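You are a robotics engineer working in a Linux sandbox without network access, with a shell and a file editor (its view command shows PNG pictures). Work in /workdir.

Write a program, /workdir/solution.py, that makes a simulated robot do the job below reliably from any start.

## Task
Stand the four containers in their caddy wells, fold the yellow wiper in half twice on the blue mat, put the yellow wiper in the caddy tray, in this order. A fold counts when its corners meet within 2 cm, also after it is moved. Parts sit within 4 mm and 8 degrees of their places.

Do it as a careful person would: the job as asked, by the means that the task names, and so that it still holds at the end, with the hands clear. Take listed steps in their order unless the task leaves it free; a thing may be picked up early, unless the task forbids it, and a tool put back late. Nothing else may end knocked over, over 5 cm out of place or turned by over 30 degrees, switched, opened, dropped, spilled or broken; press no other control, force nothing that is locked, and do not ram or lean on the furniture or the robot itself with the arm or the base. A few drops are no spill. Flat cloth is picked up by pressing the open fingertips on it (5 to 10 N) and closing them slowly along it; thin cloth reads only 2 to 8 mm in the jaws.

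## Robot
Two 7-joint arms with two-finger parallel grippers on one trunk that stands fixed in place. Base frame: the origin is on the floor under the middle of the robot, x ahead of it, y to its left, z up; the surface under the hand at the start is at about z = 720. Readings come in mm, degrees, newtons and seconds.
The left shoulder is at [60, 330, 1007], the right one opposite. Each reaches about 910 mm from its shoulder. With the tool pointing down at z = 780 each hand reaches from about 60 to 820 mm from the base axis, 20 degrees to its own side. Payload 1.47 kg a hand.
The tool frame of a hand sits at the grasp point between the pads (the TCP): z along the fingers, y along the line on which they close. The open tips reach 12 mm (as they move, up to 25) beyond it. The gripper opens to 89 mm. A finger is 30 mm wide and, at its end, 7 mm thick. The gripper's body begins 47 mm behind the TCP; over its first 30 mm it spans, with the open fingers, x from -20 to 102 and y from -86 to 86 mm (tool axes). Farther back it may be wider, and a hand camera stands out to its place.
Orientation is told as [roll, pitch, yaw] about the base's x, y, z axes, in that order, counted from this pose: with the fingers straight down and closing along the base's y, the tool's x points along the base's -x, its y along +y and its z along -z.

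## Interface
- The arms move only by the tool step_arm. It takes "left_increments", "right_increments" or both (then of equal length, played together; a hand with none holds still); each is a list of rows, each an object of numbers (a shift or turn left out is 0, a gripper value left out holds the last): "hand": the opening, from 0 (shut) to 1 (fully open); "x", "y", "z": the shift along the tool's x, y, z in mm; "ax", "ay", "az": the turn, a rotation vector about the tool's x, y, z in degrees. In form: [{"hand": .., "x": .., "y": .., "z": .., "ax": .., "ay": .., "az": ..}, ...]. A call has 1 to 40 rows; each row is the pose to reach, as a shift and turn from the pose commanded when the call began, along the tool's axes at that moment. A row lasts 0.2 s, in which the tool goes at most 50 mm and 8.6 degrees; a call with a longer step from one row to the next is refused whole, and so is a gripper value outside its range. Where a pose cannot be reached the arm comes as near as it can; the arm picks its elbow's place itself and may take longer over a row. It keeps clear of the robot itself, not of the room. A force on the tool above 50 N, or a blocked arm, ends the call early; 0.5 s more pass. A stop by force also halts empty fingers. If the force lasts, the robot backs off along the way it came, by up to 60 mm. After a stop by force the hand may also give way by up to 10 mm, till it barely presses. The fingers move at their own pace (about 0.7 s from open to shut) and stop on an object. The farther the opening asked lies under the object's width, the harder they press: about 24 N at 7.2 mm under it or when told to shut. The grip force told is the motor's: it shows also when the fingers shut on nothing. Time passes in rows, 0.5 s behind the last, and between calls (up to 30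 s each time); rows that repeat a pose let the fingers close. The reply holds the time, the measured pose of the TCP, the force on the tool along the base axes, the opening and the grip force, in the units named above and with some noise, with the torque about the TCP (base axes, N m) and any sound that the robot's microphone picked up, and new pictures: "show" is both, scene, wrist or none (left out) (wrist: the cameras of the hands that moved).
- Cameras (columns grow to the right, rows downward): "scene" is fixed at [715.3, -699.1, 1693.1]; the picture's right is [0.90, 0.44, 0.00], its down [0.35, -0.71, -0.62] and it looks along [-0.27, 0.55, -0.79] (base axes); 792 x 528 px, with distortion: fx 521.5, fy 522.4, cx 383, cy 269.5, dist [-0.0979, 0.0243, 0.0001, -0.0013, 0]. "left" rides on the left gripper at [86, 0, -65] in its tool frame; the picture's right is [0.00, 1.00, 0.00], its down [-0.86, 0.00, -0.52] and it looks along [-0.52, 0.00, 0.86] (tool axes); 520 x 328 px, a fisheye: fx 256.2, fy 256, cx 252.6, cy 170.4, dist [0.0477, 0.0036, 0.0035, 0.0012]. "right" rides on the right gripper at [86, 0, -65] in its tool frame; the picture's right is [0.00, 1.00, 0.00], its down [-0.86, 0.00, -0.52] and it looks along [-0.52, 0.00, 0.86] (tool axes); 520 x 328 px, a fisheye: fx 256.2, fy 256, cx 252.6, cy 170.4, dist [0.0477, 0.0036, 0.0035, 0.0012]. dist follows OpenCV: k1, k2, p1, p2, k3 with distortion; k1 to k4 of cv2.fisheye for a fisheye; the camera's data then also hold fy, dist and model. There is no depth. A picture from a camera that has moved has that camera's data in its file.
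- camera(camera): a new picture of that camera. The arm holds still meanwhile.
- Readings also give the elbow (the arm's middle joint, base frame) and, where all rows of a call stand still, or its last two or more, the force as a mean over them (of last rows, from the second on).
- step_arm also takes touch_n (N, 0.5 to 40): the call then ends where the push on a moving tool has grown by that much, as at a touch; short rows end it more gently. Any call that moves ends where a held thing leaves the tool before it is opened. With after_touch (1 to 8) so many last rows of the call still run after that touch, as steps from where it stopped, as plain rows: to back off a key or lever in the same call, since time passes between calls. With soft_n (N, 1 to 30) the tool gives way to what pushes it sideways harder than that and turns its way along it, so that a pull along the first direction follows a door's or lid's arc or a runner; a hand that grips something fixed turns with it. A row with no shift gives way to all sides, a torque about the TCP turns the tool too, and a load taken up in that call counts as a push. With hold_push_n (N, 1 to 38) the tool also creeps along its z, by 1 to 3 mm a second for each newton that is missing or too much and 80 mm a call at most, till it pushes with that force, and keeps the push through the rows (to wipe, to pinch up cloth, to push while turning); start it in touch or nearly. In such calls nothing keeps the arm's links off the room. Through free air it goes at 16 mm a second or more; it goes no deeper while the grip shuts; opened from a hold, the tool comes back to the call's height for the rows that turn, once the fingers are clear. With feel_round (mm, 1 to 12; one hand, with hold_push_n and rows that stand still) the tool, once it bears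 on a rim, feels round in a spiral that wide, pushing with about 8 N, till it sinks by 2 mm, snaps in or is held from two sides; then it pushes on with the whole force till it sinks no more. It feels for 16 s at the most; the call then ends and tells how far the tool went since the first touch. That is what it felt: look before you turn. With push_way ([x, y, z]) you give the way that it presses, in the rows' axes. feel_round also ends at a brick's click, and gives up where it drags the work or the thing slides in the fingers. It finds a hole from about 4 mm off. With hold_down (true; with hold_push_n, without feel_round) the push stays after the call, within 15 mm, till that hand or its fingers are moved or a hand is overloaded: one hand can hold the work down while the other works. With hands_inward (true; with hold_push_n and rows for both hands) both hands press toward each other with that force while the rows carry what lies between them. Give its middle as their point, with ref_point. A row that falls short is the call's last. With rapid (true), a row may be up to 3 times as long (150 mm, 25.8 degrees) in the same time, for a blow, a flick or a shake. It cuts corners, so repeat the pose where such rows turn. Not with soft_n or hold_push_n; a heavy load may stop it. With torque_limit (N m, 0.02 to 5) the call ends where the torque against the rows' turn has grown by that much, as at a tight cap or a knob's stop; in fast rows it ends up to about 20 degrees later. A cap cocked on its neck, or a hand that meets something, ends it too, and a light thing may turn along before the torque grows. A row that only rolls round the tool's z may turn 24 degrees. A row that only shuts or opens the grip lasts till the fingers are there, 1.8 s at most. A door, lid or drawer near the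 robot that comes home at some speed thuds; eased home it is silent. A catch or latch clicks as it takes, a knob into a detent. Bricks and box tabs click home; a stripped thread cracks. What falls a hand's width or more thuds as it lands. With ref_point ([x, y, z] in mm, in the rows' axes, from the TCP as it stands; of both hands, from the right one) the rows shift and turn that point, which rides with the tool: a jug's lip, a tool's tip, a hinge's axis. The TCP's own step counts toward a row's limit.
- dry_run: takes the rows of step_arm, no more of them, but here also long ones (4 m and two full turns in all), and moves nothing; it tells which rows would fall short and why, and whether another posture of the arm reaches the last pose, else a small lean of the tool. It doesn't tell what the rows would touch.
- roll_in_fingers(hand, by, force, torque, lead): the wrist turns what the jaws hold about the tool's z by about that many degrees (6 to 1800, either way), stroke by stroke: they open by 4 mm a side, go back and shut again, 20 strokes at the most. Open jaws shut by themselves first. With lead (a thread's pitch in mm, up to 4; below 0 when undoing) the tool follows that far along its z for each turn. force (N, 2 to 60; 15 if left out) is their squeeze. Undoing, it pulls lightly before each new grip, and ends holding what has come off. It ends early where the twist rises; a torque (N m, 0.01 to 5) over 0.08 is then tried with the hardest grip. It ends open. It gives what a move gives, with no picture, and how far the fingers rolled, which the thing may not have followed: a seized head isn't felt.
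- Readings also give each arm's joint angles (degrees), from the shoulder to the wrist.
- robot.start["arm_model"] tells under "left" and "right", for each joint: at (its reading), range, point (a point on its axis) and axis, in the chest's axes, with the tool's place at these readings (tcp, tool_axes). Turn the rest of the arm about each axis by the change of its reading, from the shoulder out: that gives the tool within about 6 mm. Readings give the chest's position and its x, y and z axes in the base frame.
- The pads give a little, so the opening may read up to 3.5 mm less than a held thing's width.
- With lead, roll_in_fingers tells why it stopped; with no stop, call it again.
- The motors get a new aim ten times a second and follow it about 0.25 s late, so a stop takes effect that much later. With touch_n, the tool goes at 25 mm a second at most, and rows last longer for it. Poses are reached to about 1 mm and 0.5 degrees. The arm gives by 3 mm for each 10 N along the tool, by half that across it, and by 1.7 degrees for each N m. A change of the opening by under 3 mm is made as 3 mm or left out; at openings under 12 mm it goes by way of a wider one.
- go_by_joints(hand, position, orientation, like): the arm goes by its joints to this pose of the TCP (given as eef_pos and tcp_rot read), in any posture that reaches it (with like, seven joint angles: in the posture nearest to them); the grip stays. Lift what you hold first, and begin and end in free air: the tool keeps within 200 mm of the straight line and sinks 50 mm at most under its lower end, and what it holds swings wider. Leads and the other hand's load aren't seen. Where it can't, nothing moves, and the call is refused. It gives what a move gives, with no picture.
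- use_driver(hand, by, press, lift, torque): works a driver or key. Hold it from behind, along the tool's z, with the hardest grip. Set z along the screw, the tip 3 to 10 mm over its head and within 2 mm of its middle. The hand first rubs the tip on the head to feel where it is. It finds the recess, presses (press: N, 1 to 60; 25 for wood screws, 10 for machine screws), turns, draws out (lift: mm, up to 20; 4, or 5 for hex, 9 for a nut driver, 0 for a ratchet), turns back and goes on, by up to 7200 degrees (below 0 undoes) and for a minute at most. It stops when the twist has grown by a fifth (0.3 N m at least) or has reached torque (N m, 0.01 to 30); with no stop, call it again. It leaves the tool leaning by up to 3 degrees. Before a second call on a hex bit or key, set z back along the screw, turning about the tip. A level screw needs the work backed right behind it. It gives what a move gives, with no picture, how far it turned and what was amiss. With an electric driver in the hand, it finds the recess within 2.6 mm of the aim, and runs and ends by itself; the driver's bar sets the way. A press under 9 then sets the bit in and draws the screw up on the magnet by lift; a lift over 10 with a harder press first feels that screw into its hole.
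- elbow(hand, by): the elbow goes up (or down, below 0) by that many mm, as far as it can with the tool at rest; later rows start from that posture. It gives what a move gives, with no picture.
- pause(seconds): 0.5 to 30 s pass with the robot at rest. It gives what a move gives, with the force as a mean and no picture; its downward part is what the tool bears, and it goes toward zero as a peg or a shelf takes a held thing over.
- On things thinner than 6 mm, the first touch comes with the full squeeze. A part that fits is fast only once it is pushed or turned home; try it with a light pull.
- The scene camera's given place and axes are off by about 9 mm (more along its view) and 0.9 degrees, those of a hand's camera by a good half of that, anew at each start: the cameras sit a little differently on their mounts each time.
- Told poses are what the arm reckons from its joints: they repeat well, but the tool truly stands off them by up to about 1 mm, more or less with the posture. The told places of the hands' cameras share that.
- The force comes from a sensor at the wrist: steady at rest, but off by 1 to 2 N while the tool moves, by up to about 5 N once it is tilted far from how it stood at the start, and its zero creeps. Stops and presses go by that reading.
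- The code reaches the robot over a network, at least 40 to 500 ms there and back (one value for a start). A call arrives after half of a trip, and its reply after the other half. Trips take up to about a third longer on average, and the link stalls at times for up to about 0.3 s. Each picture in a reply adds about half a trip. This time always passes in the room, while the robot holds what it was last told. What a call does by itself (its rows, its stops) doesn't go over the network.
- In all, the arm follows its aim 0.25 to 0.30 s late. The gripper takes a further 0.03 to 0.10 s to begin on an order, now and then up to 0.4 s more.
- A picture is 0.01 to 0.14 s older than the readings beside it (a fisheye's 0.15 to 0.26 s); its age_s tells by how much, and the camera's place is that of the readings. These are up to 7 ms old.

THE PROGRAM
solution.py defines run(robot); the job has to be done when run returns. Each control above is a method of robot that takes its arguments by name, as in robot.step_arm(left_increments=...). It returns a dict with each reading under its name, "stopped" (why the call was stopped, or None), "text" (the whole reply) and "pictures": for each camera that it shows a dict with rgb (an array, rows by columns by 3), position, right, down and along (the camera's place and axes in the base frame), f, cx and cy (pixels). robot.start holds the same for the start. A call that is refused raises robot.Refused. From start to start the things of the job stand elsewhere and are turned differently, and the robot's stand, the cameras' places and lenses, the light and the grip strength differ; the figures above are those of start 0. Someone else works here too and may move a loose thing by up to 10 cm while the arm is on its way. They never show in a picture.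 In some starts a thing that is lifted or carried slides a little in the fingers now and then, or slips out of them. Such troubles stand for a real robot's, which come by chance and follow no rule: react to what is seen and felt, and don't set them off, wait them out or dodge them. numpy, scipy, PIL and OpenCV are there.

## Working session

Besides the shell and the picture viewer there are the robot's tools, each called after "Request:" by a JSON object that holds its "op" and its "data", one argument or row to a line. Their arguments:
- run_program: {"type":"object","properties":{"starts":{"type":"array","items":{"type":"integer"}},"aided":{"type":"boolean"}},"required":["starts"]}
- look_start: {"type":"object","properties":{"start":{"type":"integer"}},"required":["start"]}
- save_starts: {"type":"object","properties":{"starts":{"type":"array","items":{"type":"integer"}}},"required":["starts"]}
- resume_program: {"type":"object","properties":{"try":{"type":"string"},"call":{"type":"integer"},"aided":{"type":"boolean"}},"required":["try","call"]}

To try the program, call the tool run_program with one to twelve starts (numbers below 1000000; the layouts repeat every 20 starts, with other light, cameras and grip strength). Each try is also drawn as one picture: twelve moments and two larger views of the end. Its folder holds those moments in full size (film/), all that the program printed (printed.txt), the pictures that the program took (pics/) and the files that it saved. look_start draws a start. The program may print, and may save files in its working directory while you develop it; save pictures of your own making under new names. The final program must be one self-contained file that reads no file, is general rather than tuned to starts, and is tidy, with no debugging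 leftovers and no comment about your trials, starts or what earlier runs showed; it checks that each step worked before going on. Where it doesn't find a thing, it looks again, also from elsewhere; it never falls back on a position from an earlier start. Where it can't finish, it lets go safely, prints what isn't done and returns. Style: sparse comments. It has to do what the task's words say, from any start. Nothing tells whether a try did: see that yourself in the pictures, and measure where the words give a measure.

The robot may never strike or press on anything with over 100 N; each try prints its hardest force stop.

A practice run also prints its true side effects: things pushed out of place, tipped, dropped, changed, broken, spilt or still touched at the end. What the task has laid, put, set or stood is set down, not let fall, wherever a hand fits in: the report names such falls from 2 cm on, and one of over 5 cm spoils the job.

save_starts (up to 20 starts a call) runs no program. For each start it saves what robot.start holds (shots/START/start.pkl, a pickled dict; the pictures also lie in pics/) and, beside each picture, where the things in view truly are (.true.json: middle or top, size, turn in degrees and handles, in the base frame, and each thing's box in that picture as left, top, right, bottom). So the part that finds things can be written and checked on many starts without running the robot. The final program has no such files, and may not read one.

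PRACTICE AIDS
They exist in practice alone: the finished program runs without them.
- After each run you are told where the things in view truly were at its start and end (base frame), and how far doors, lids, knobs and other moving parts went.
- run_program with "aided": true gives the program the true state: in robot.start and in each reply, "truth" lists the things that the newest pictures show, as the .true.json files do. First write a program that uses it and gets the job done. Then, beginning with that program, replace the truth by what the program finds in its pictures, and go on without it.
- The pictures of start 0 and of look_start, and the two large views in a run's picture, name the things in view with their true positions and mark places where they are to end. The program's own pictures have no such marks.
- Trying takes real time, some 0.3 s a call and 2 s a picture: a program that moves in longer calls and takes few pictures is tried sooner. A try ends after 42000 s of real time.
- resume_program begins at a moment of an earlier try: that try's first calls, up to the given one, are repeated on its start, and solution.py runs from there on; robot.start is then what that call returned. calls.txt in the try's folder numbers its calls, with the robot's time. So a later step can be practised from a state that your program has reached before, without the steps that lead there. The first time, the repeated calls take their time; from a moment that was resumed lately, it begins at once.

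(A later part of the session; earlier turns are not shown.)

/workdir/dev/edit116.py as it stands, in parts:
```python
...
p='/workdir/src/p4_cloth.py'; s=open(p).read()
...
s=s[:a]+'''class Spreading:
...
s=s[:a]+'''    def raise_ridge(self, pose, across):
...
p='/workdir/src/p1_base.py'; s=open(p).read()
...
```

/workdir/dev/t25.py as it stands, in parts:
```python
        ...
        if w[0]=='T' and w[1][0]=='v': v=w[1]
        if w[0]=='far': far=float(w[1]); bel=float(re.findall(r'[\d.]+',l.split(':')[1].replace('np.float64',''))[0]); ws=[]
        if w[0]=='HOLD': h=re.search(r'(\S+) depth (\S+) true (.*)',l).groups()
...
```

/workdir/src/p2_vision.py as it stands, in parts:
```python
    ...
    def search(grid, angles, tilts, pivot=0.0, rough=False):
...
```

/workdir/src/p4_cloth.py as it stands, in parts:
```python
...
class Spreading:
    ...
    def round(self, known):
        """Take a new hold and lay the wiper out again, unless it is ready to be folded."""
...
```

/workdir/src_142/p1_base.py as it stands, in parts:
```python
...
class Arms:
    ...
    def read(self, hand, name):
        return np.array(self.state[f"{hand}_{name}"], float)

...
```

```bash
cd /workdir; grep -v likeness runs/146_start54/log.txt | sed 's/np.float64//g' | cut -c1-250 | head -110
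```

```text
survey {'left': [1.14, 1.0, 0.94], 'right': [1.05, 1.0, 1.02]} {'left': array([ 0.5, -0.9, -4.2, -0.1,  0.7,  0.3]), 'right': array([-2.1,  0.4,  2.3, -0.8,  0.4, -0.3])} 429.51 [ 369.8 -239.7   -0. ]
  see lens fluid vial [406.2 589.3] 0.92 ('v6', [1.2, -0.7])
  see swab canister [303.4 317.1] 0.96 ('v6', [0.4, -0.9])
  see duster can [529.1 469.5] 0.85 ('v6', [0.1, -0.5])
  see rinse bottle [330.7 551.1] 0.88 ('v6', [0.7, 1.1])
STAND swab canister 18.40
  over swab canister [303.  318.1] 0.95 ('v7', [0.0, 0.1])
  near swab canister [302.9 318.3] 0.98 ('v8', [-0.1, 0.3]) yaw 270.00 gap 100.00
  grip right 31.80 27.3 [-0.1 -0.1  0. ]
  route [[303.0, 318.0, 874.0, 270.0, 0.0, 0.0], [406.0, -9.0, 874.0, 270.0, 0.0, 0.0], [509.0, -336.0, 874.0, 270.0, 0.0, 0.0]]
  sag 0
  sag 0
  caddy [ 0.4 -0.3 -0. ] 0.42
  down True [ 0.4  0.2 -0.1  0.3 -0.1  0.3] [-0.2 -0.1  0.3]
STAND duster can 52.90
  see lens fluid vial [484.9 477.1] 0.29 ('v13', [79.9, -112.9])
  see rinse bottle [334.  549.3] 0.96 ('v13', [4.0, -0.7])
  over duster can [529.8 470.1] 0.89 ('v13', [0.8, 0.1])
  near duster can [530.8 469.8] 0.92 ('v14', [1.8, -0.2]) yaw 180.00 gap 56.55
  grip left 40.70 22.4 [0.3 0.3 0. ]
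  route [[531.0, 470.0, 830.0, 180.0, 0.0, 0.0], [488.0, 347.0, 830.0, 180.0, 0.0, 0.0], [445.0, 225.0, 830.0, 180.0, 0.0, 0.0]]
  sag 0
  sag 0
  set True -0.40 [ 0.   0.  -0.1]
  over duster can [442. 227.] 0.81 ('v18', [-1.0, 1.0])
  near duster can [442.4 227.2] 0.84 ('v19', [-0.6, 1.2]) yaw 270.00 gap 90.36
  grip right 40.70 23.7 [-0.4  0.4  0.1]
  route [[442.0, 227.0, 880.0, 270.0, 0.0, 0.0], [476.0, -25.0, 880.0, 270.0, 0.0, 0.0], [509.0, -276.0, 880.0, 270.0, 0.0, 0.0]]
  sag 0
  SHORT stopped in row 6 (right hand): the held thing left the tool; the commanded pose is now the measured one [[381, 549, 1019, 180, 0, 0], [499, -190, 880, 270, 0, 0]] t 95.90
TROUBLE a move ended early (stopped in row 6 (right hand): the held thing left the tool; the comma [ 381.1  548.8 1019.4  179.9    0.    -0.1] [ 498.8 -189.7  880.3  270.3    0.     0. ] 95.90
  seated? duster can [-21.  -17.2] 0.22
  lying? duster can [ 493.3 -183.7] 91.00 0.00 ('v23', [5.3, -82.7])
  see duster can [ 487.8 -100.6] 0.97 ('v23', [-0.2, 0.4])
STAND duster can 116.70
  over duster can [ 489.4 -100.9] 0.82 ('v24', [1.4, 0.1])
  near duster can [ 489.4 -101. ] 0.84 ('v25', [1.4, -0.0]) yaw 210.00 gap 83.32
  grip right 40.30 23.3 [ 0.1 -0.4  0.3]
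  route [[489.0, -101.0, 880.0, 210.0, 0.0, 0.0], [499.0, -188.0, 880.0, 240.0, 0.0, 0.0], [509.0, -276.0, 880.0, 270.0, 0.0, 0.0]]
  sag 0
  sag 0
  caddy [ 0.3  0.4 -0.2] 0.57
  down True [ 0.1  0.6 -0.3  0.  -0.3 -0.1] [ 0.1  0.  -0.1]
STAND rinse bottle 145.40
  see lens fluid vial [405.6 588.6] 0.74 ('v30', [0.6, -1.4])
  over rinse bottle [329.1 549.5] 1.00 ('v30', [-0.9, -0.5])
  near rinse bottle [329.1 549.2] 1.00 ('v31', [-0.9, -0.8]) yaw 180.00 gap 50.62
  grip left 48.80 26.7 [-0.1  0.1  0. ]
  route [[329.0, 549.0, 834.0, 180.0, 0.0, 0.0], [319.0, 424.0, 834.0, 180.0, 0.0, 0.0], [310.0, 300.0, 834.0, 180.0, 0.0, 0.0]]
  sag 0
  sag 19
  set True 27.10 [-0.7  0.   6.5]
  over rinse bottle [315.8 294.2] 0.63 ('v35', [0.8, 28.2])
  near rinse bottle [316.8 295.1] 0.62 ('v36', [1.8, 29.1]) yaw 270.00 gap 100.00
  grip right 41.40 0.1 [-0.2 -0.2  0.1]
TROUBLE the rinse bottle is not in the fingers [ 380.9  549.  1019.8  180.2   -0.1    0.2] [316.9 295.2 815.9 270.2   0.   -0.2] 183.10
  seated? rinse bottle [-16. -16.] 0.00
  lying? rinse bottle [315.5 265.4] 270.00 1.00 ('v38', [0.5, -0.6])
STAND lens fluid vial 200.80
  over lens fluid vial [405.9 588.9] 0.85 ('v39', [0.9, -1.1])
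  near lens fluid vial [406.6 589. ] 0.89 ('v40', [1.6, -1.0]) yaw 180.00 gap 100.00
  grip left 22.90 27.7 [-0.1  0.1  0.3]
  route [[406.0, 589.0, 819.0, 180.0, 0.0, 0.0], [418.0, 407.0, 819.0, 180.0, 0.0, 0.0], [430.0, 225.0, 819.0, 180.0, 0.0, 0.0]]
  sag 0
  sag 19
  set True 18.50 [-0.4 -0.1  0.5]
  over lens fluid vial [428.7 223.9] 0.81 ('v44', [-0.3, -0.1])
  near lens fluid vial [428.8 224.6] 0.90 ('v45', [-0.2, 0.6]) yaw 270.00 gap 72.55
  grip right 22.90 22.5 [-0.2 -0.3 -0.2]
  route [[428.0, 224.0, 869.0, 270.0, 0.0, 0.0], [469.0, 2.0, 869.0, 270.0, 0.0, 0.0], [509.0, -220.0, 869.0, 270.0, 0.0, 0.0]]
  sag 26
TROUBLE the lens fluid vial slipped [ 381.2  549.8 1020.1  179.7    0.2   -0.1] [428.6 224.2 869.2 270.    0.    0.1] 239.30
  seated? lens fluid vial [-16. -16.] 0.00
  lying? lens fluid vial [436.7 228.9] 240.00 0.00 ('v49', [4.7, 5.9])
  see lens fluid vial [432.5 221.9] 0.80 ('v49', [0.5, -1.1])
STAND lens fluid vial 258.20
  over lens fluid vial [432.7 222.9] 0.81 ('v50', [0.7, -0.1])
  near lens fluid vial [433.  222.6] 0.87 ('v51', [1.0, -0.4]) yaw 210.00 gap 53.55
  grip right 22.90 27.5 [-0.3 -0.2 -0.1]
  route [[433.0, 223.0, 869.0, 210.0, 0.0, 0.0], [471.0, 1.0, 869.0, 240.0, 0.0, 0.0], [509.0, -220.0, 869.0, 270.0, 0.0, 0.0]]
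  sag 0
  sag 0
  caddy [ 0.2 -0.7  0. ] 0.60
  down True [ 0.9 -0.6  0.6 -0.1  0.   0. ] [ 0.  -0.1  0.4]
STAND rinse bottle 294.10
  clear? lens fluid vial 522.46 ('right', Pose(x=(315.51089720190936), y=(265.4382483705381), z=(748.0), yaw=(270.0), pitch=(0.0), roll=(0.0)), (100.0))
  clear? duster can 574.73 ('right', Pose(x=(315.51089720190936), y=(265.4382483705381), z=(748.0), yaw=(270.0), pitch=(0.0), roll=(0.0)), (100.0))
  clear? swab canister 631.44 ('right', Pose(x=(315.51089720190936), y=(265.4382483705381), z=(748.0), yaw=(270.0), pitch=(0.0), roll=(0.0)), (100.0))
  lying? rinse bottle [315.7 266.7] 271.00 0.98 ('v56', [0.7, 0.7])
  lying? rinse bottle [280.5 209. ] 181.00 0.97 ('v57', [0.5, -1.0])
  SHORT right hand : row 5 (row 5: the arm would meet the other arm; short by 1.0 mm and 7.0 degrees) [[380, 549, 1020, 180, 0, 0], [282, 209, 900, 181, 31, 0]] t 326.00
  SHORT right hand : row 1 (row 1: the arm would meet the other arm; short by 20.0 mm and 3.0 degrees) [[380, 549, 1020, 180, 0, 0], [282, 209, 900, 180, 31, 0]] t 326.80
TROUBLE a move ended early (out of reach) [ 379.9  549.  1020.4  180.     0.    -0.3] [282.  209.  899.6 180.5  31.2   0. ] 326.80
  seated? rinse bottle [-16. -16.] 0.00
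  lying? rinse bottle [280.5 209. ] 180.00 0.97 ('v59', [0.5, -1.0])
STAND rinse bottle 343.30
  clear? lens fluid vial 485.98 ('right', Pose(x=(280.51089720190936), y=(209.0), z=(748.0), yaw=(180.0), pitch=(0.0), roll=(0.0)), (46.54299087940096))
  clear? duster can 535.93 ('right', Pose(x=(280.51089720190936), y=(209.0), z=(748.0), yaw=(180.0), pitch=(0.0), roll=(0.0)), (46.54299087940096))
  clear? swab canister 590.64 ('right', Pose(x=(280.51089720190936), y=(209.0), z=(748.0), yaw=(180.0), pitch=(0.0), roll=(0.0)), (46.54299087940096))
  lying? rinse bottle [280.5 210. ] 180.00 0.94 ('v60', [0.5, 0.0])
  SHORT right hand : row 5 (row 5: the arm would meet the other arm; short by 1.0 mm and 8.0 degrees) [[380, 549, 1021, 180, 0, 0], [281, 210, 900, 180, 29, 0]] t 360.70
  SHORT right hand : row 1 (row 1: the arm would meet the other arm; short by 20.0 mm and 4.0 degrees) [[380, 549, 1021, 180, 0, 0], [281, 210, 900, 180, 29, 0]] t 361.50
TROUBLE a move ended early (out of reach) [ 379.6  549.1 1020.8  180.    -0.2   -0.1] [281.4 209.6 900.1 180.   29.3  -0.2] 361.50
  seated? rinse bottle [-16. -16.] 0.00
  lying? rinse bottle [280.5 209. ] 180.00 0.98 ('v62', [0.5, -1.0])
STAND rinse bottle 380.60
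  clear? lens fluid vial 485.98 ('right', Pose(x=(280.51089720190936), y=(209.0), z=(748.0), yaw=(180.0), pitch=(0.0), roll=(0.0)), (46.54299087940096))
  clear? duster can 535.93 ('right', Pose(x=(280.51089720190936), y=(209.0), z=(748.0), yaw=(180.0), pitch=(0.0), roll=(0.0)), (46.54299087940096))
  clear? swab canister 590.64 ('right', Pose(x=(280.51089720190936), y=(209.0), z=(748.0), yaw=(180.0), pitch=(0.0), roll=(0.0)), (46.54299087940096))
  lying? rinse bottle [280.5 209. ] 181.00 0.96 ('v63', [0.5, -1.0])
```

```bash
cd /workdir; grep -v likeness runs/146_start55/log.txt | sed 's/np.float64//g' | cut -c1-220 | sed -n 30,130p
```

```text
  grip right 40.90 23.5 [0.  0.1 0.4]
  route [[537.0, 138.0, 880.0, 270.0, 0.0, 0.0], [548.0, -119.0, 880.0, 270.0, 0.0, 0.0], [559.0, -375.0, 880.0, 270.0, 0.0, 0.0]]
  sag 0
  SHORT stopped in row 8 (right hand): the held thing left the tool; the commanded pose is now the measured one [[380, 550, 1019, 180, 0, 0], [558, -319, 880, 270, 0, 0]] t 92.40
TROUBLE a move ended early (stopped in row 8 (right hand): the held thing left the tool; the comma [ 380.2  550.2 1019.4  179.8    0.2   -0.1] [ 557.5 -318.9  880.5  269.9    0.     0.1] 92.40
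  seated? duster can [ -8.4 -10.5] 0.27
  seated? duster can [-21.5  19.4] 0.22
  seated? duster can [-13.1  16.1] 0.49
  lying? duster can [ 545.2 -419.7] 74.00 0.28 ('v25', [-281.8, -148.7])
  see duster can [ 563.2 -253.5] 0.71 ('v25', [-263.8, 17.5])
STAND duster can 122.80
  over duster can [ 539.  -381.5] 0.38 ('v26', [-288.0, -110.5])
TROUBLE the duster can is not where it was seen [ 380.7  550.  1019.4  179.9    0.2    0.1] [ 563.3 -253.2  899.9  210.2    0.3   -0.2] 129.80
  seated? duster can [-17.6  11.5] 0.45
  lying? duster can [ 827.2 -269.5] 273.00 0.87 ('v28', [0.2, 1.5])
STAND lens fluid vial 141.40
  over lens fluid vial [306.2 247.5] 0.87 ('v29', [-0.8, -0.5])
  near lens fluid vial [305.6 248.6] 0.91 ('v30', [-1.4, 0.6]) yaw 270.00 gap 100.00
  grip right 22.70 23.4 [-0.2 -0.2  0.2]
  route [[305.0, 249.0, 869.0, 270.0, 0.0, 0.0], [432.0, -35.0, 869.0, 270.0, 0.0, 0.0], [559.0, -320.0, 869.0, 270.0, 0.0, 0.0]]
  sag 0
  sag 3
  caddy [-0.   0.2  0. ] 0.61
  down True [ 0.6 -0.2  3.2  0.2  0.   0. ] [-0.2 -0.1  0.5]
STAND rinse bottle 174.50
  over rinse bottle [551.6 261.3] 1.00 ('v35', [0.6, 0.3])
  near rinse bottle [551.7 261.3] 1.00 ('v36', [0.7, 0.3]) yaw 180.00 gap 86.35
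  grip left 49.30 26.8 [-0.9  0.1  2.7]
  route [[552.0, 261.0, 834.0, 180.0, 0.0, 0.0], [546.0, 205.0, 834.0, 180.0, 0.0, 0.0], [540.0, 150.0, 834.0, 180.0, 0.0, 0.0]]
  sag 0
  sag 0
  set True 0.50 [-0.4  0.  -1.5]
  over rinse bottle [537.4 150.1] 0.99 ('v40', [-0.6, 1.1])
  near rinse bottle [538.5 150.5] 0.99 ('v41', [0.5, 1.5]) yaw 270.00 gap 100.00
  grip right 49.30 26.5 [-0.6  0.2  0.6]
  route [[538.0, 150.0, 884.0, 270.0, 0.0, 0.0], [549.0, -54.0, 884.0, 270.0, 0.0, 0.0], [559.0, -258.0, 884.0, 270.0, 0.0, 0.0]]
  sag 1
  sag 0
  caddy [-0.8  0.5 -0.5] 0.30
  route [[559.0, -258.0, 884.0, 270.0, 0.0, 0.0], [559.0, -258.0, 884.0, 269.0, 0.0, 0.0], [559.0, -258.0, 884.0, 269.0, 0.0, 0.0]]
  sag 0
  sag 0
  caddy [ 0.3 -0.3  0. ] 0.29
  down True [-0.1 -0.1  0.8 -0.3 -0.1  0.2] [-0.2 -0.2 -1.6]
STAND duster can 233.20
  clear? rinse bottle 268.50 ('right', Pose(x=(821.3872294839391), y=(-269.9242918729466), z=(752.8871355620894), yaw=(273.0448769119122), pitch=(0.36561532775841626), roll=(13.995320455201469)), (-172.1735643584724))
  clear? lens fluid vial 273.70 ('right', Pose(x=(821.3872294839391), y=(-269.9242918729466), z=(752.8871355620894), yaw=(273.0448769119122), pitch=(0.36561532775841626), roll=(13.995320455201469)), (-172.1735643584724))
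  clear? swab canister 317.43 ('right', Pose(x=(821.3872294839391), y=(-269.9242918729466), z=(752.8871355620894), yaw=(273.0448769119122), pitch=(0.36561532775841626), roll=(13.995320455201469)), (-172.1735643584724))
  lying? duster can [ 827.8 -268.2] 271.00 0.96 ('v49', [0.8, 2.8])
TROUBLE the duster can is not in the fingers [ 382.   549.2 1021.6  179.8    0.    -0.1] [ 822.2 -268.1  760.8  271.1    0.8   14.4] 246.40
  seated? duster can [-16.6  14.2] 0.46
  seated? duster can [-16. -16.] 0.00
  seated? duster can [-16. -16.] 0.00
  seated? duster can [-16. -16.] 0.00
  seated? duster can [-16. -16.] 0.00
  seated? duster can [-12.5  15.4] 0.49
  lying? duster can [ 544.7 -421.2] 74.00 0.27 ('v56', [-343.3, -118.2])
  see duster can [ 533.2 -310.6] 0.60 ('v56', [-354.8, -7.6])
STAND duster can 294.80
  over duster can [ 586.2 -284.5] 0.33 ('v57', [-301.8, 18.5])
TROUBLE the duster can is not where it was seen [ 380.5  549.5 1019.5  180.1    0.     0. ] [ 533.  -311.1  900.   199.8   -0.2    0.2] 302.50
  seated? duster can [-20.9  -5.6] 0.56
  lying? duster can [ 887.1 -302.3] 211.00 0.71 ('v59', [-0.9, 0.7])
  see duster can [ 760. -269.] 0.41 ('v59', [-128.0, 34.0])
  seated? duster can [20.  21.5] 0.31
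  seated? duster can [-16. -16.] 0.00
  seated? duster can [-16. -16.] 0.00
  seated? duster can [-16. -16.] 0.00
  lying? duster can [272.9 716.9] 343.00 0.17 ('v64', [-615.1, 1019.9])
  see duster can [542.5 594.3] 0.69 ('v64', [-345.5, 897.3])
STAND duster can 345.70
  over duster can [619.8 608. ] 0.70 ('v65', [-268.2, 911.0])
  over duster can [693.7 554.9] 0.59 ('v66', [-194.3, 857.9])
TROUBLE the duster can is not where it was seen [619.2 607.6 899.9 130.1  -0.2   0.2] [ 382.5 -479.2 1020.4  180.1   -0.4    0.1] 355.30
  seated? duster can [-16. -16.] 0.00
  lying? duster can [287.7 803.8] 329.00 0.17 ('v68', [-600.3, 1106.8])
  see duster can [536.6 592.3] 0.71 ('v68', [-351.4, 895.3])
STAND duster can 367.00
  over duster can [573.5 721.5] 0.38 ('v69', [-314.5, 1024.5])
TROUBLE the duster can is not where it was seen [536.5 592.4 899.9 119.8  -0.2  -0.2] [ 382.4 -479.3 1020.4  180.1   -0.4    0.1] 375.20
  seated? duster can [-16. -16.] 0.00
  seated? duster can [-16. -16.] 0.00
  seated? duster can [-21.5  21.5] 0.20
  seated? duster can [-20.3  -2.5] 0.28
  seated? duster can [-12.4  15.5] 0.48
  lying? duster can [ 545.  -421.5] 74.00 0.27 ('v75', [-343.0, -118.5])
  see duster can [ 536.6 -302.2] 0.71 ('v75', [-351.4, 0.8])
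STAND duster can 409.50
  over duster can [ 493.1 -247.9] 0.37 ('v76', [-394.9, 55.1])
TROUBLE the duster can is not where it was seen [ 382.   549.  1020.3  179.9    0.1    0.1] [ 537.1 -302.6  900.2  310.    -0.3   -0.1] 417.50
  seated? duster can [-12.6  15.9] 0.48
  lying? duster can [ 544.1 -421.3] 74.00 0.27 ('v78', [-343.9, -118.3])
  see duster can [ 533.2 -312. ] 0.64 ('v78', [-354.8, -9.0])
STAND duster can 429.70
  over duster can [ 584.3 -284. ] 0.31 ('v79', [-303.7, 19.0])
TROUBLE the duster can is not where it was seen [ 381.8  549.8 1020.2  179.9    0.1    0.1] [ 532.8 -312.9  899.8  200.3    0.3    0.2] 437.50
  seated? duster can [-17.6  10.1] 0.45
  seated? duster can [-16. -16.] 0.00
  seated? duster can [-16. -16.] 0.00
  seated? duster can [-16. -16.] 0.00
  seated? duster can [-16. -16.] 0.00
```

View /workdir/runs/146_start55/film.png

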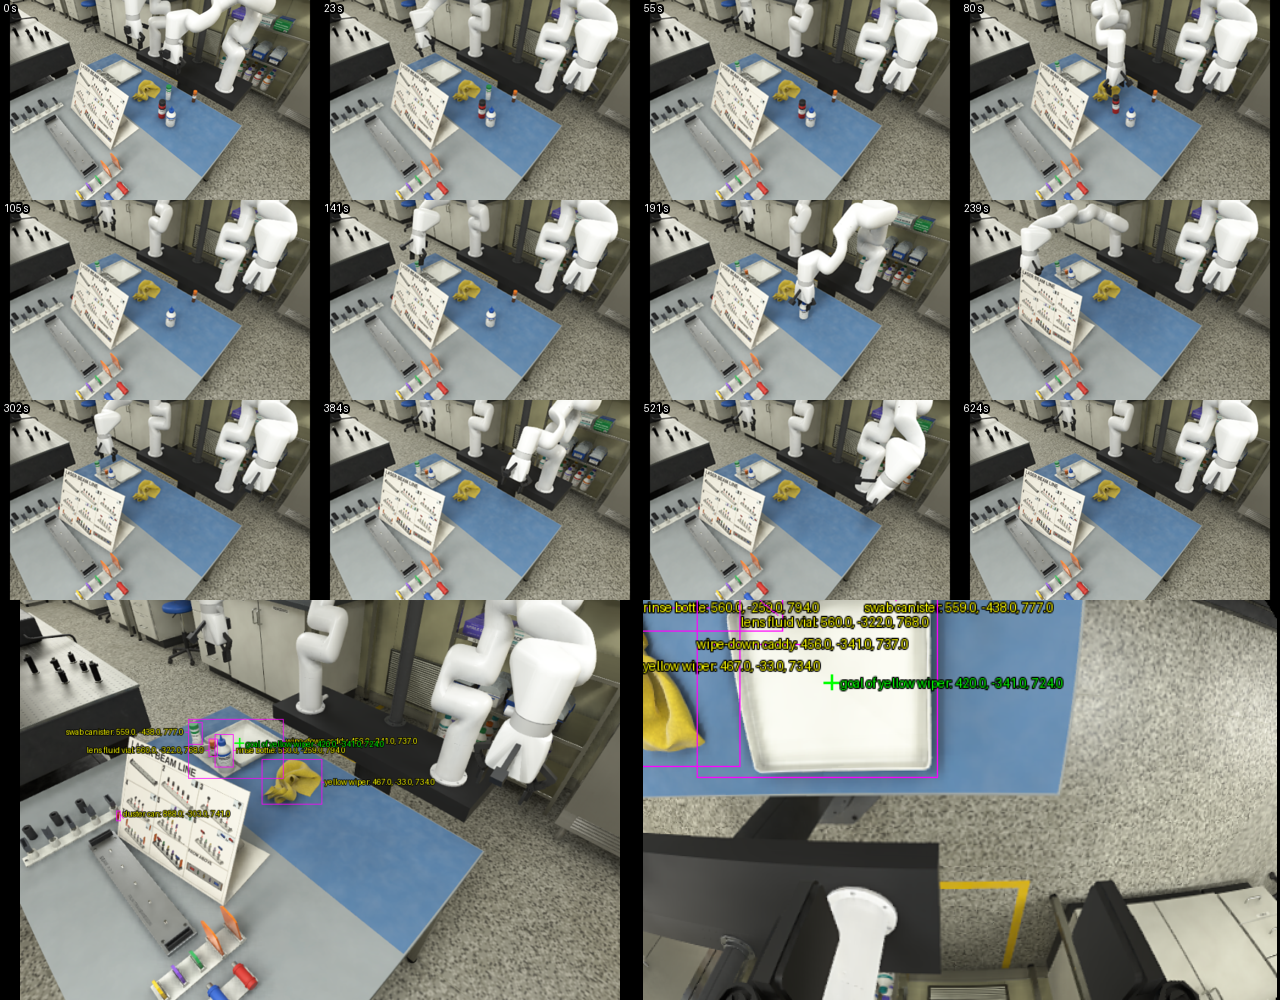

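```bash
cd /workdir; cat > dev/drops.py <<'E'
import glob,re
n=0;ns=0
for d in sorted(glob.glob('/workdir/runs/*_start*')):
    try: L=open(d+'/log.txt').read().replace('np.float64','').split('\n')
    except: continue
    if not L[0].startswith('survey'): continue
    end=next((i for i,l in enumerate(L) if l.startswith('CLOTH')),len(L))
    L=L[:end+1]; n+=1; name=''; ev=0
    for i,l in enumerate(L):
        if l.startswith('STAND'): name=' '.join(l.split()[1:-1])
        if l.startswith('  route'): route=l
        if l.startswith('TROUBLE') and ('left the tool' in l or 'slipped' in l):
            ev+=1
            after=[m for m in L[i+1:] if name in m and re.search(r'(lying\?|see) .* (0\.[89]\d|1\.00) ',m)]
            nums=re.findall(r'\[([^\]]*)\]',l)
            pose=[[round(float(x)) for x in s.split()][:3] for s in nums[-2:]] if len(nums)>1 else ''
            pose=[p for p in pose if p[2]<1000]
            print(d[14:],name[:6],'DROP' if 'left the' in l else 'slip',pose,after[0].replace(name,'')[:70] if after else None)
    ns+=ev>0
print(n,ns)
E
python3 dev/drops.py | tail -90
```

```text
020_start0 duster DROP []   see  [415.3 238.6] 0.93 ('v30', [1.3, -2.4])
020_start0 duster DROP []   see  [407.8 235.7] 0.94 ('v34', [0.8, -3.3])
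021_start17 rinse  DROP [[574, 104, 878]]   lying?  [567.  34.] 267.00 0.94 ('v22', [0.0, 1.0])
021_start19 lens f DROP [[339, 38, 864]]   see  [330.2  87. ] 0.95 ('v9', [0.2, 1.0])
021_start19 duster DROP [[412, 259, 932]]   see  [413.8 255.9] 0.92 ('v19', [-0.2, -1.1])
021_start19 rinse  DROP [[564, 118, 878]]   lying?  [534.4  31. ] 250.00 0.96 ('v27', [-0.6, 0.0])
021_start19 rinse  DROP [[537, 35, 817]]   lying?  [540.4  58. ] 247.00 0.98 ('v29', [-0.6, 1.0])
044_start3 swab c DROP [[387, -22, 868]]   see  [379.4   9.9] 0.96 ('v20', [0.4, 0.9])
044_start7 swab c slip [[342, 288, 970]]   see  [345.5 284.8] 0.95 ('v26', [1.5, -0.2])
044_start7 rinse  DROP [[581, 182, 835]]   see  [583.2 185.4] 0.97 ('v41', [-0.8, 0.4])
044_start9 lens f slip [[314, 408, 962]]   lying?  [232.5 429. ] -5.00 0.87 ('v11', [-81.5, 21.0])
044_start9 duster DROP [[543, -265, 873]]   lying?  [604.5 119. ] -2.00 0.87 ('v29', [-3.5, 1.0])
112_start13 swab c DROP [[664, -328, 868]]   lying?  [ 577.9 -273. ] 198.00 1.00 ('v27', [-1.1, -2.0])
112_start13 rinse  DROP [[481, 195, 879]]   lying?  [459.9 194. ] 324.00 0.98 ('v66', [-21.1, -1.0])
112_start3 swab c slip [[565, -484, 865]]   lying?  [ 550.7 -413. ] 304.00 1.00 ('v26', [-20.3, 51.0])
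112_start7 rinse  DROP [[608, 230, 834]]   lying?  [634.1 212.3] 180.00 0.94 ('v34', [28.1, -15.7])
112_start7 rinse  DROP [[554, 136, 879]]   lying?  [536.7 115. ] 197.00 0.87 ('v43', [-24.3, -7.0])
112_start9 lens f DROP [[312, 408, 866]]   lying?  [277.5 405.8] 327.00 0.82 ('v11', [-37.5, -1.2])
115_start0 lens f slip [[565, 185, 819]] None
115_start13 lens f slip [[495, 179, 868]] None
115_start19 lens f DROP [[278, 315, 868]]   lying?  [260.4 365. ] 106.00 0.99 ('v40', [-0.6, -1.0])
115_start19 duster DROP [[412, 259, 879]] None
115_start3 duster slip [[370, 259, 986]] None
115_start3 rinse  slip [[559, -308, 836]] None
115_start7 duster slip [[384, 159, 879]] None
115_start8 swab c DROP [[460, 209, 823]]   lying?  [595.7 216. ] 70.00 0.99 ('v22', [-0.3, -3.0])
115_start9 lens f DROP [[315, 135, 960]] None
115_start9 rinse  DROP [[328, 243, 870]]   lying?  [309.3 262. ] 280.00 0.82 ('v151', [-18.7, 18.0])
116_start0 lens f DROP [[632, 35, 865]]   see  [633.6  37.1] 0.80 ('v15', [0.6, 0.1])
116_start0 lens f DROP [[632, 39, 861]]   see  [634.6  37.4] 0.80 ('v20', [-0.4, -0.6])
116_start0 rinse  DROP [[450, 244, 881]]   see  [436.  242.1] 0.93 ('v50', [1.0, -0.9])
116_start0 rinse  DROP [[434, 243, 882]]   see  [434.1 240.5] 0.93 ('v55', [0.1, -1.5])
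116_start19 swab c slip [[396, 8, 872]]   see  [397.3  10.7] 0.89 ('v12', [0.3, 0.7])
116_start19 duster slip [[412, 258, 878]] None
116_start3 duster DROP [[413, 102, 986]]   lying?  [469.8 100. ] 324.00 1.00 ('v28', [-1.2, 2.0])
116_start3 duster DROP [[470, 100, 900]]   lying?  [463.8 104. ] 324.00 0.99 ('v44', [-3.2, 3.0])
116_start5 swab c DROP [[562, -434, 872]]   lying?  [ 600.8 -512. ] 295.00 1.00 ('v24', [-0.2, 3.0])
116_start8 lens f DROP [[414, 128, 867]]   lying?  [387.7 247. ] 290.00 0.97 ('v36', [0.7, 1.0])
116_start8 lens f DROP [[403, 104, 868]]   lying?  [447.7 207. ] 218.00 0.98 ('v44', [2.7, 0.0])
116_start9 rinse  slip [[559, -208, 836]] None
123_start0 duster slip [[478, 354, 830]] None
123_start19 rinse  DROP [[564, 120, 835]]   lying?  [584.1 100.2] 177.00 0.96 ('v18', [23.1, -19.8])
123_start19 rinse  DROP [[560, 119, 881]]   lying?  [538.3 122. ] 182.00 0.87 ('v23', [-21.7, 2.0])
123_start5 lens f DROP [[409, 129, 866]]   lying?  [407.8 240. ] 76.00 0.98 ('v32', [-0.2, -1.0])
123_start7 rinse  DROP [[553, 136, 876]]   see  [554.4 133.2] 0.94 ('v31', [0.4, 0.2])
123_start9 lens f DROP [[315, 285, 868]]   lying?  [283.4 251. ] 350.00 0.86 ('v37', [-44.6, 22.0])
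123_start9 lens f DROP [[481, -228, 866]]   see  [ 477.2 -228. ] 0.82 ('v46', [-1.8, -0.0])
127_start10 rinse  DROP [[561, -260, 883]]   lying?  [ 535.5 -128. ] 101.00 1.00 ('v28', [-0.5, 0.0])
127_start10 rinse  DROP [[571, -122, 869]]   lying?  [ 547.9 -166.5] 95.00 0.90 ('v45', [-20.1, -43.5])
127_start19 rinse  DROP [[610, 226, 834]]   lying?  [620.8 233.2] 225.00 0.99 ('v19', [8.8, 8.2])
127_start19 duster DROP [[421, -37, 877]] None
127_start19 lens f slip [[278, 314, 868]]   lying?  [230.8 304.7] 336.00 0.91 ('v53', [-48.2, -8.3])
127_start19 lens f DROP [[372, 18, 956]]   lying?  [463.4 120. ] 27.00 0.98 ('v63', [-1.6, -1.0])
127_start9 rinse  slip [[560, -208, 836]] None
137_start20 swab c slip [[560, -385, 873]]   lying?  [ 547.5 -577. ] 86.00 1.00 ('v26', [-5.5, -89.0])
137_start20 duster slip [[478, 354, 830]]   lying?  [ 438.5 -286. ] 229.00 1.00 ('v45', [0.5, 0.0])
137_start20 duster DROP [[510, -289, 880]]   lying?  [ 438.5 -286. ] 229.00 1.00 ('v45', [0.5, 0.0])
137_start20 duster DROP [[412, -500, 823]]   lying?  [ 409.5 -452. ] 95.00 0.99 ('v93', [-2.5, 1.0])
137_start20 duster slip [[419, -494, 878]]   see  [ 418.5 -494.6] 0.83 ('v106', [0.5, -0.6])
137_start23 lens f DROP [[556, -357, 866]]   lying?  [ 546. -226.] 110.00 0.99 ('v25', [-2.0, 0.0])
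137_start25 duster slip [[349, 410, 831]] None
137_start37 rinse  DROP [[671, 308, 878]]   lying?  [719.1 399. ] 218.00 0.99 ('v42', [9.1, 8.0])
138_start26 swab c slip [[459, 212, 872]] None
138_start27 lens f DROP [[560, -312, 867]]   lying?  [ 560.6 -178. ] 91.00 0.98 ('v16', [-0.4, -2.0])
138_start27 duster slip [[384, 158, 878]] None
138_start38 duster DROP [[325, 166, 925]]   lying?  [ 632.7 -155. ] 85.00 1.00 ('v72', [-0.3, -2.0])
138_start38 duster DROP [[551, -28, 900]]   lying?  [552.7 -22.9] 244.00 1.00 ('v77', [0.7, 4.1])
138_start38 duster DROP [[550, -30, 778]]   lying?  [551.5 -30.4] 270.00 1.00 ('v81', [-0.5, 3.6])
142_start46 rinse  DROP [[401, 107, 878]]   see  [393.2 116.2] 0.96 ('v11', [0.2, -0.8])
142_start46 lens f DROP [[342, 30, 869]]   lying?  [340.7 156.6] 77.00 0.97 ('v29', [0.7, -2.4])
142_start47 rinse  DROP [[540, 150, 833]]   see  [538.2 150.7] 0.98 ('v29', [0.2, 0.7])
142_start48 lens f slip [[449, 500, 819]]   see  [448.  499.7] 0.88 ('v34', [-1.0, 0.7])
142_start48 duster slip [[461, 211, 879]]   see  [459.7 208.6] 0.80 ('v56', [-0.3, 0.6])
142_start48 duster slip [[462, 210, 880]] None
142_start50 rinse  DROP [[562, -260, 884]]   lying?  [ 617.9 -335. ] 323.00 0.84 ('v30', [-4.1, -1.0])
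142_start50 duster slip [[370, 359, 830]]   see  [368.3 358.3] 0.95 ('v36', [0.3, -0.7])
146_start52 duster slip [[500, 181, 880]]   see  [500.2 181. ] 0.99 ('v30', [-0.8, 2.0])
146_start52 swab c DROP [[598, 197, 824]]   lying?  [690.8 258.1] 342.00 1.00 ('v42', [-3.2, 1.1])
146_start52 lens f DROP [[610, -356, 869]]   lying?  [ 559.7 -344.7] 209.00 0.98 ('v56', [-0.3, 1.3])
146_start52 swab c DROP [[698, 287, 824]]   lying?  [698.8 264.5] 90.00 1.00 ('v71', [-0.2, -0.5])
146_start52 swab c DROP [[698, 287, 824]]   lying?  [697.8 259.5] 90.00 1.00 ('v84', [-1.2, -0.5])
146_start54 duster DROP [[499, -190, 880]]   see  [ 487.8 -100.6] 0.97 ('v23', [-0.2, 0.4])
146_start54 lens f slip [[429, 224, 869]]   see  [432.5 221.9] 0.80 ('v49', [0.5, -1.1])
146_start55 duster DROP [[558, -319, 880]]   lying?  [ 827.2 -269.5] 273.00 0.87 ('v28', [0.2, 1.5])
146_start57 rinse  DROP [[723, 424, 878]]   see  [717.5 430.5] 0.99 ('v62', [-0.5, -0.5])
146_start57 rinse  DROP [[576, 107, 878]]   lying?  [511.3 197.9] 163.00 1.00 ('v68', [0.3, -0.1])
146_start59 duster slip [[412, 257, 880]] None
146_start61 duster slip [[454, 232, 879]]   see  [450.1 233.2] 0.98 ('v35', [-1.9, 1.2])
146_start61 duster DROP [[450, 233, 880]]   see  [450.1 233.2] 0.98 ('v35', [-1.9, 1.2])
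129 48
```

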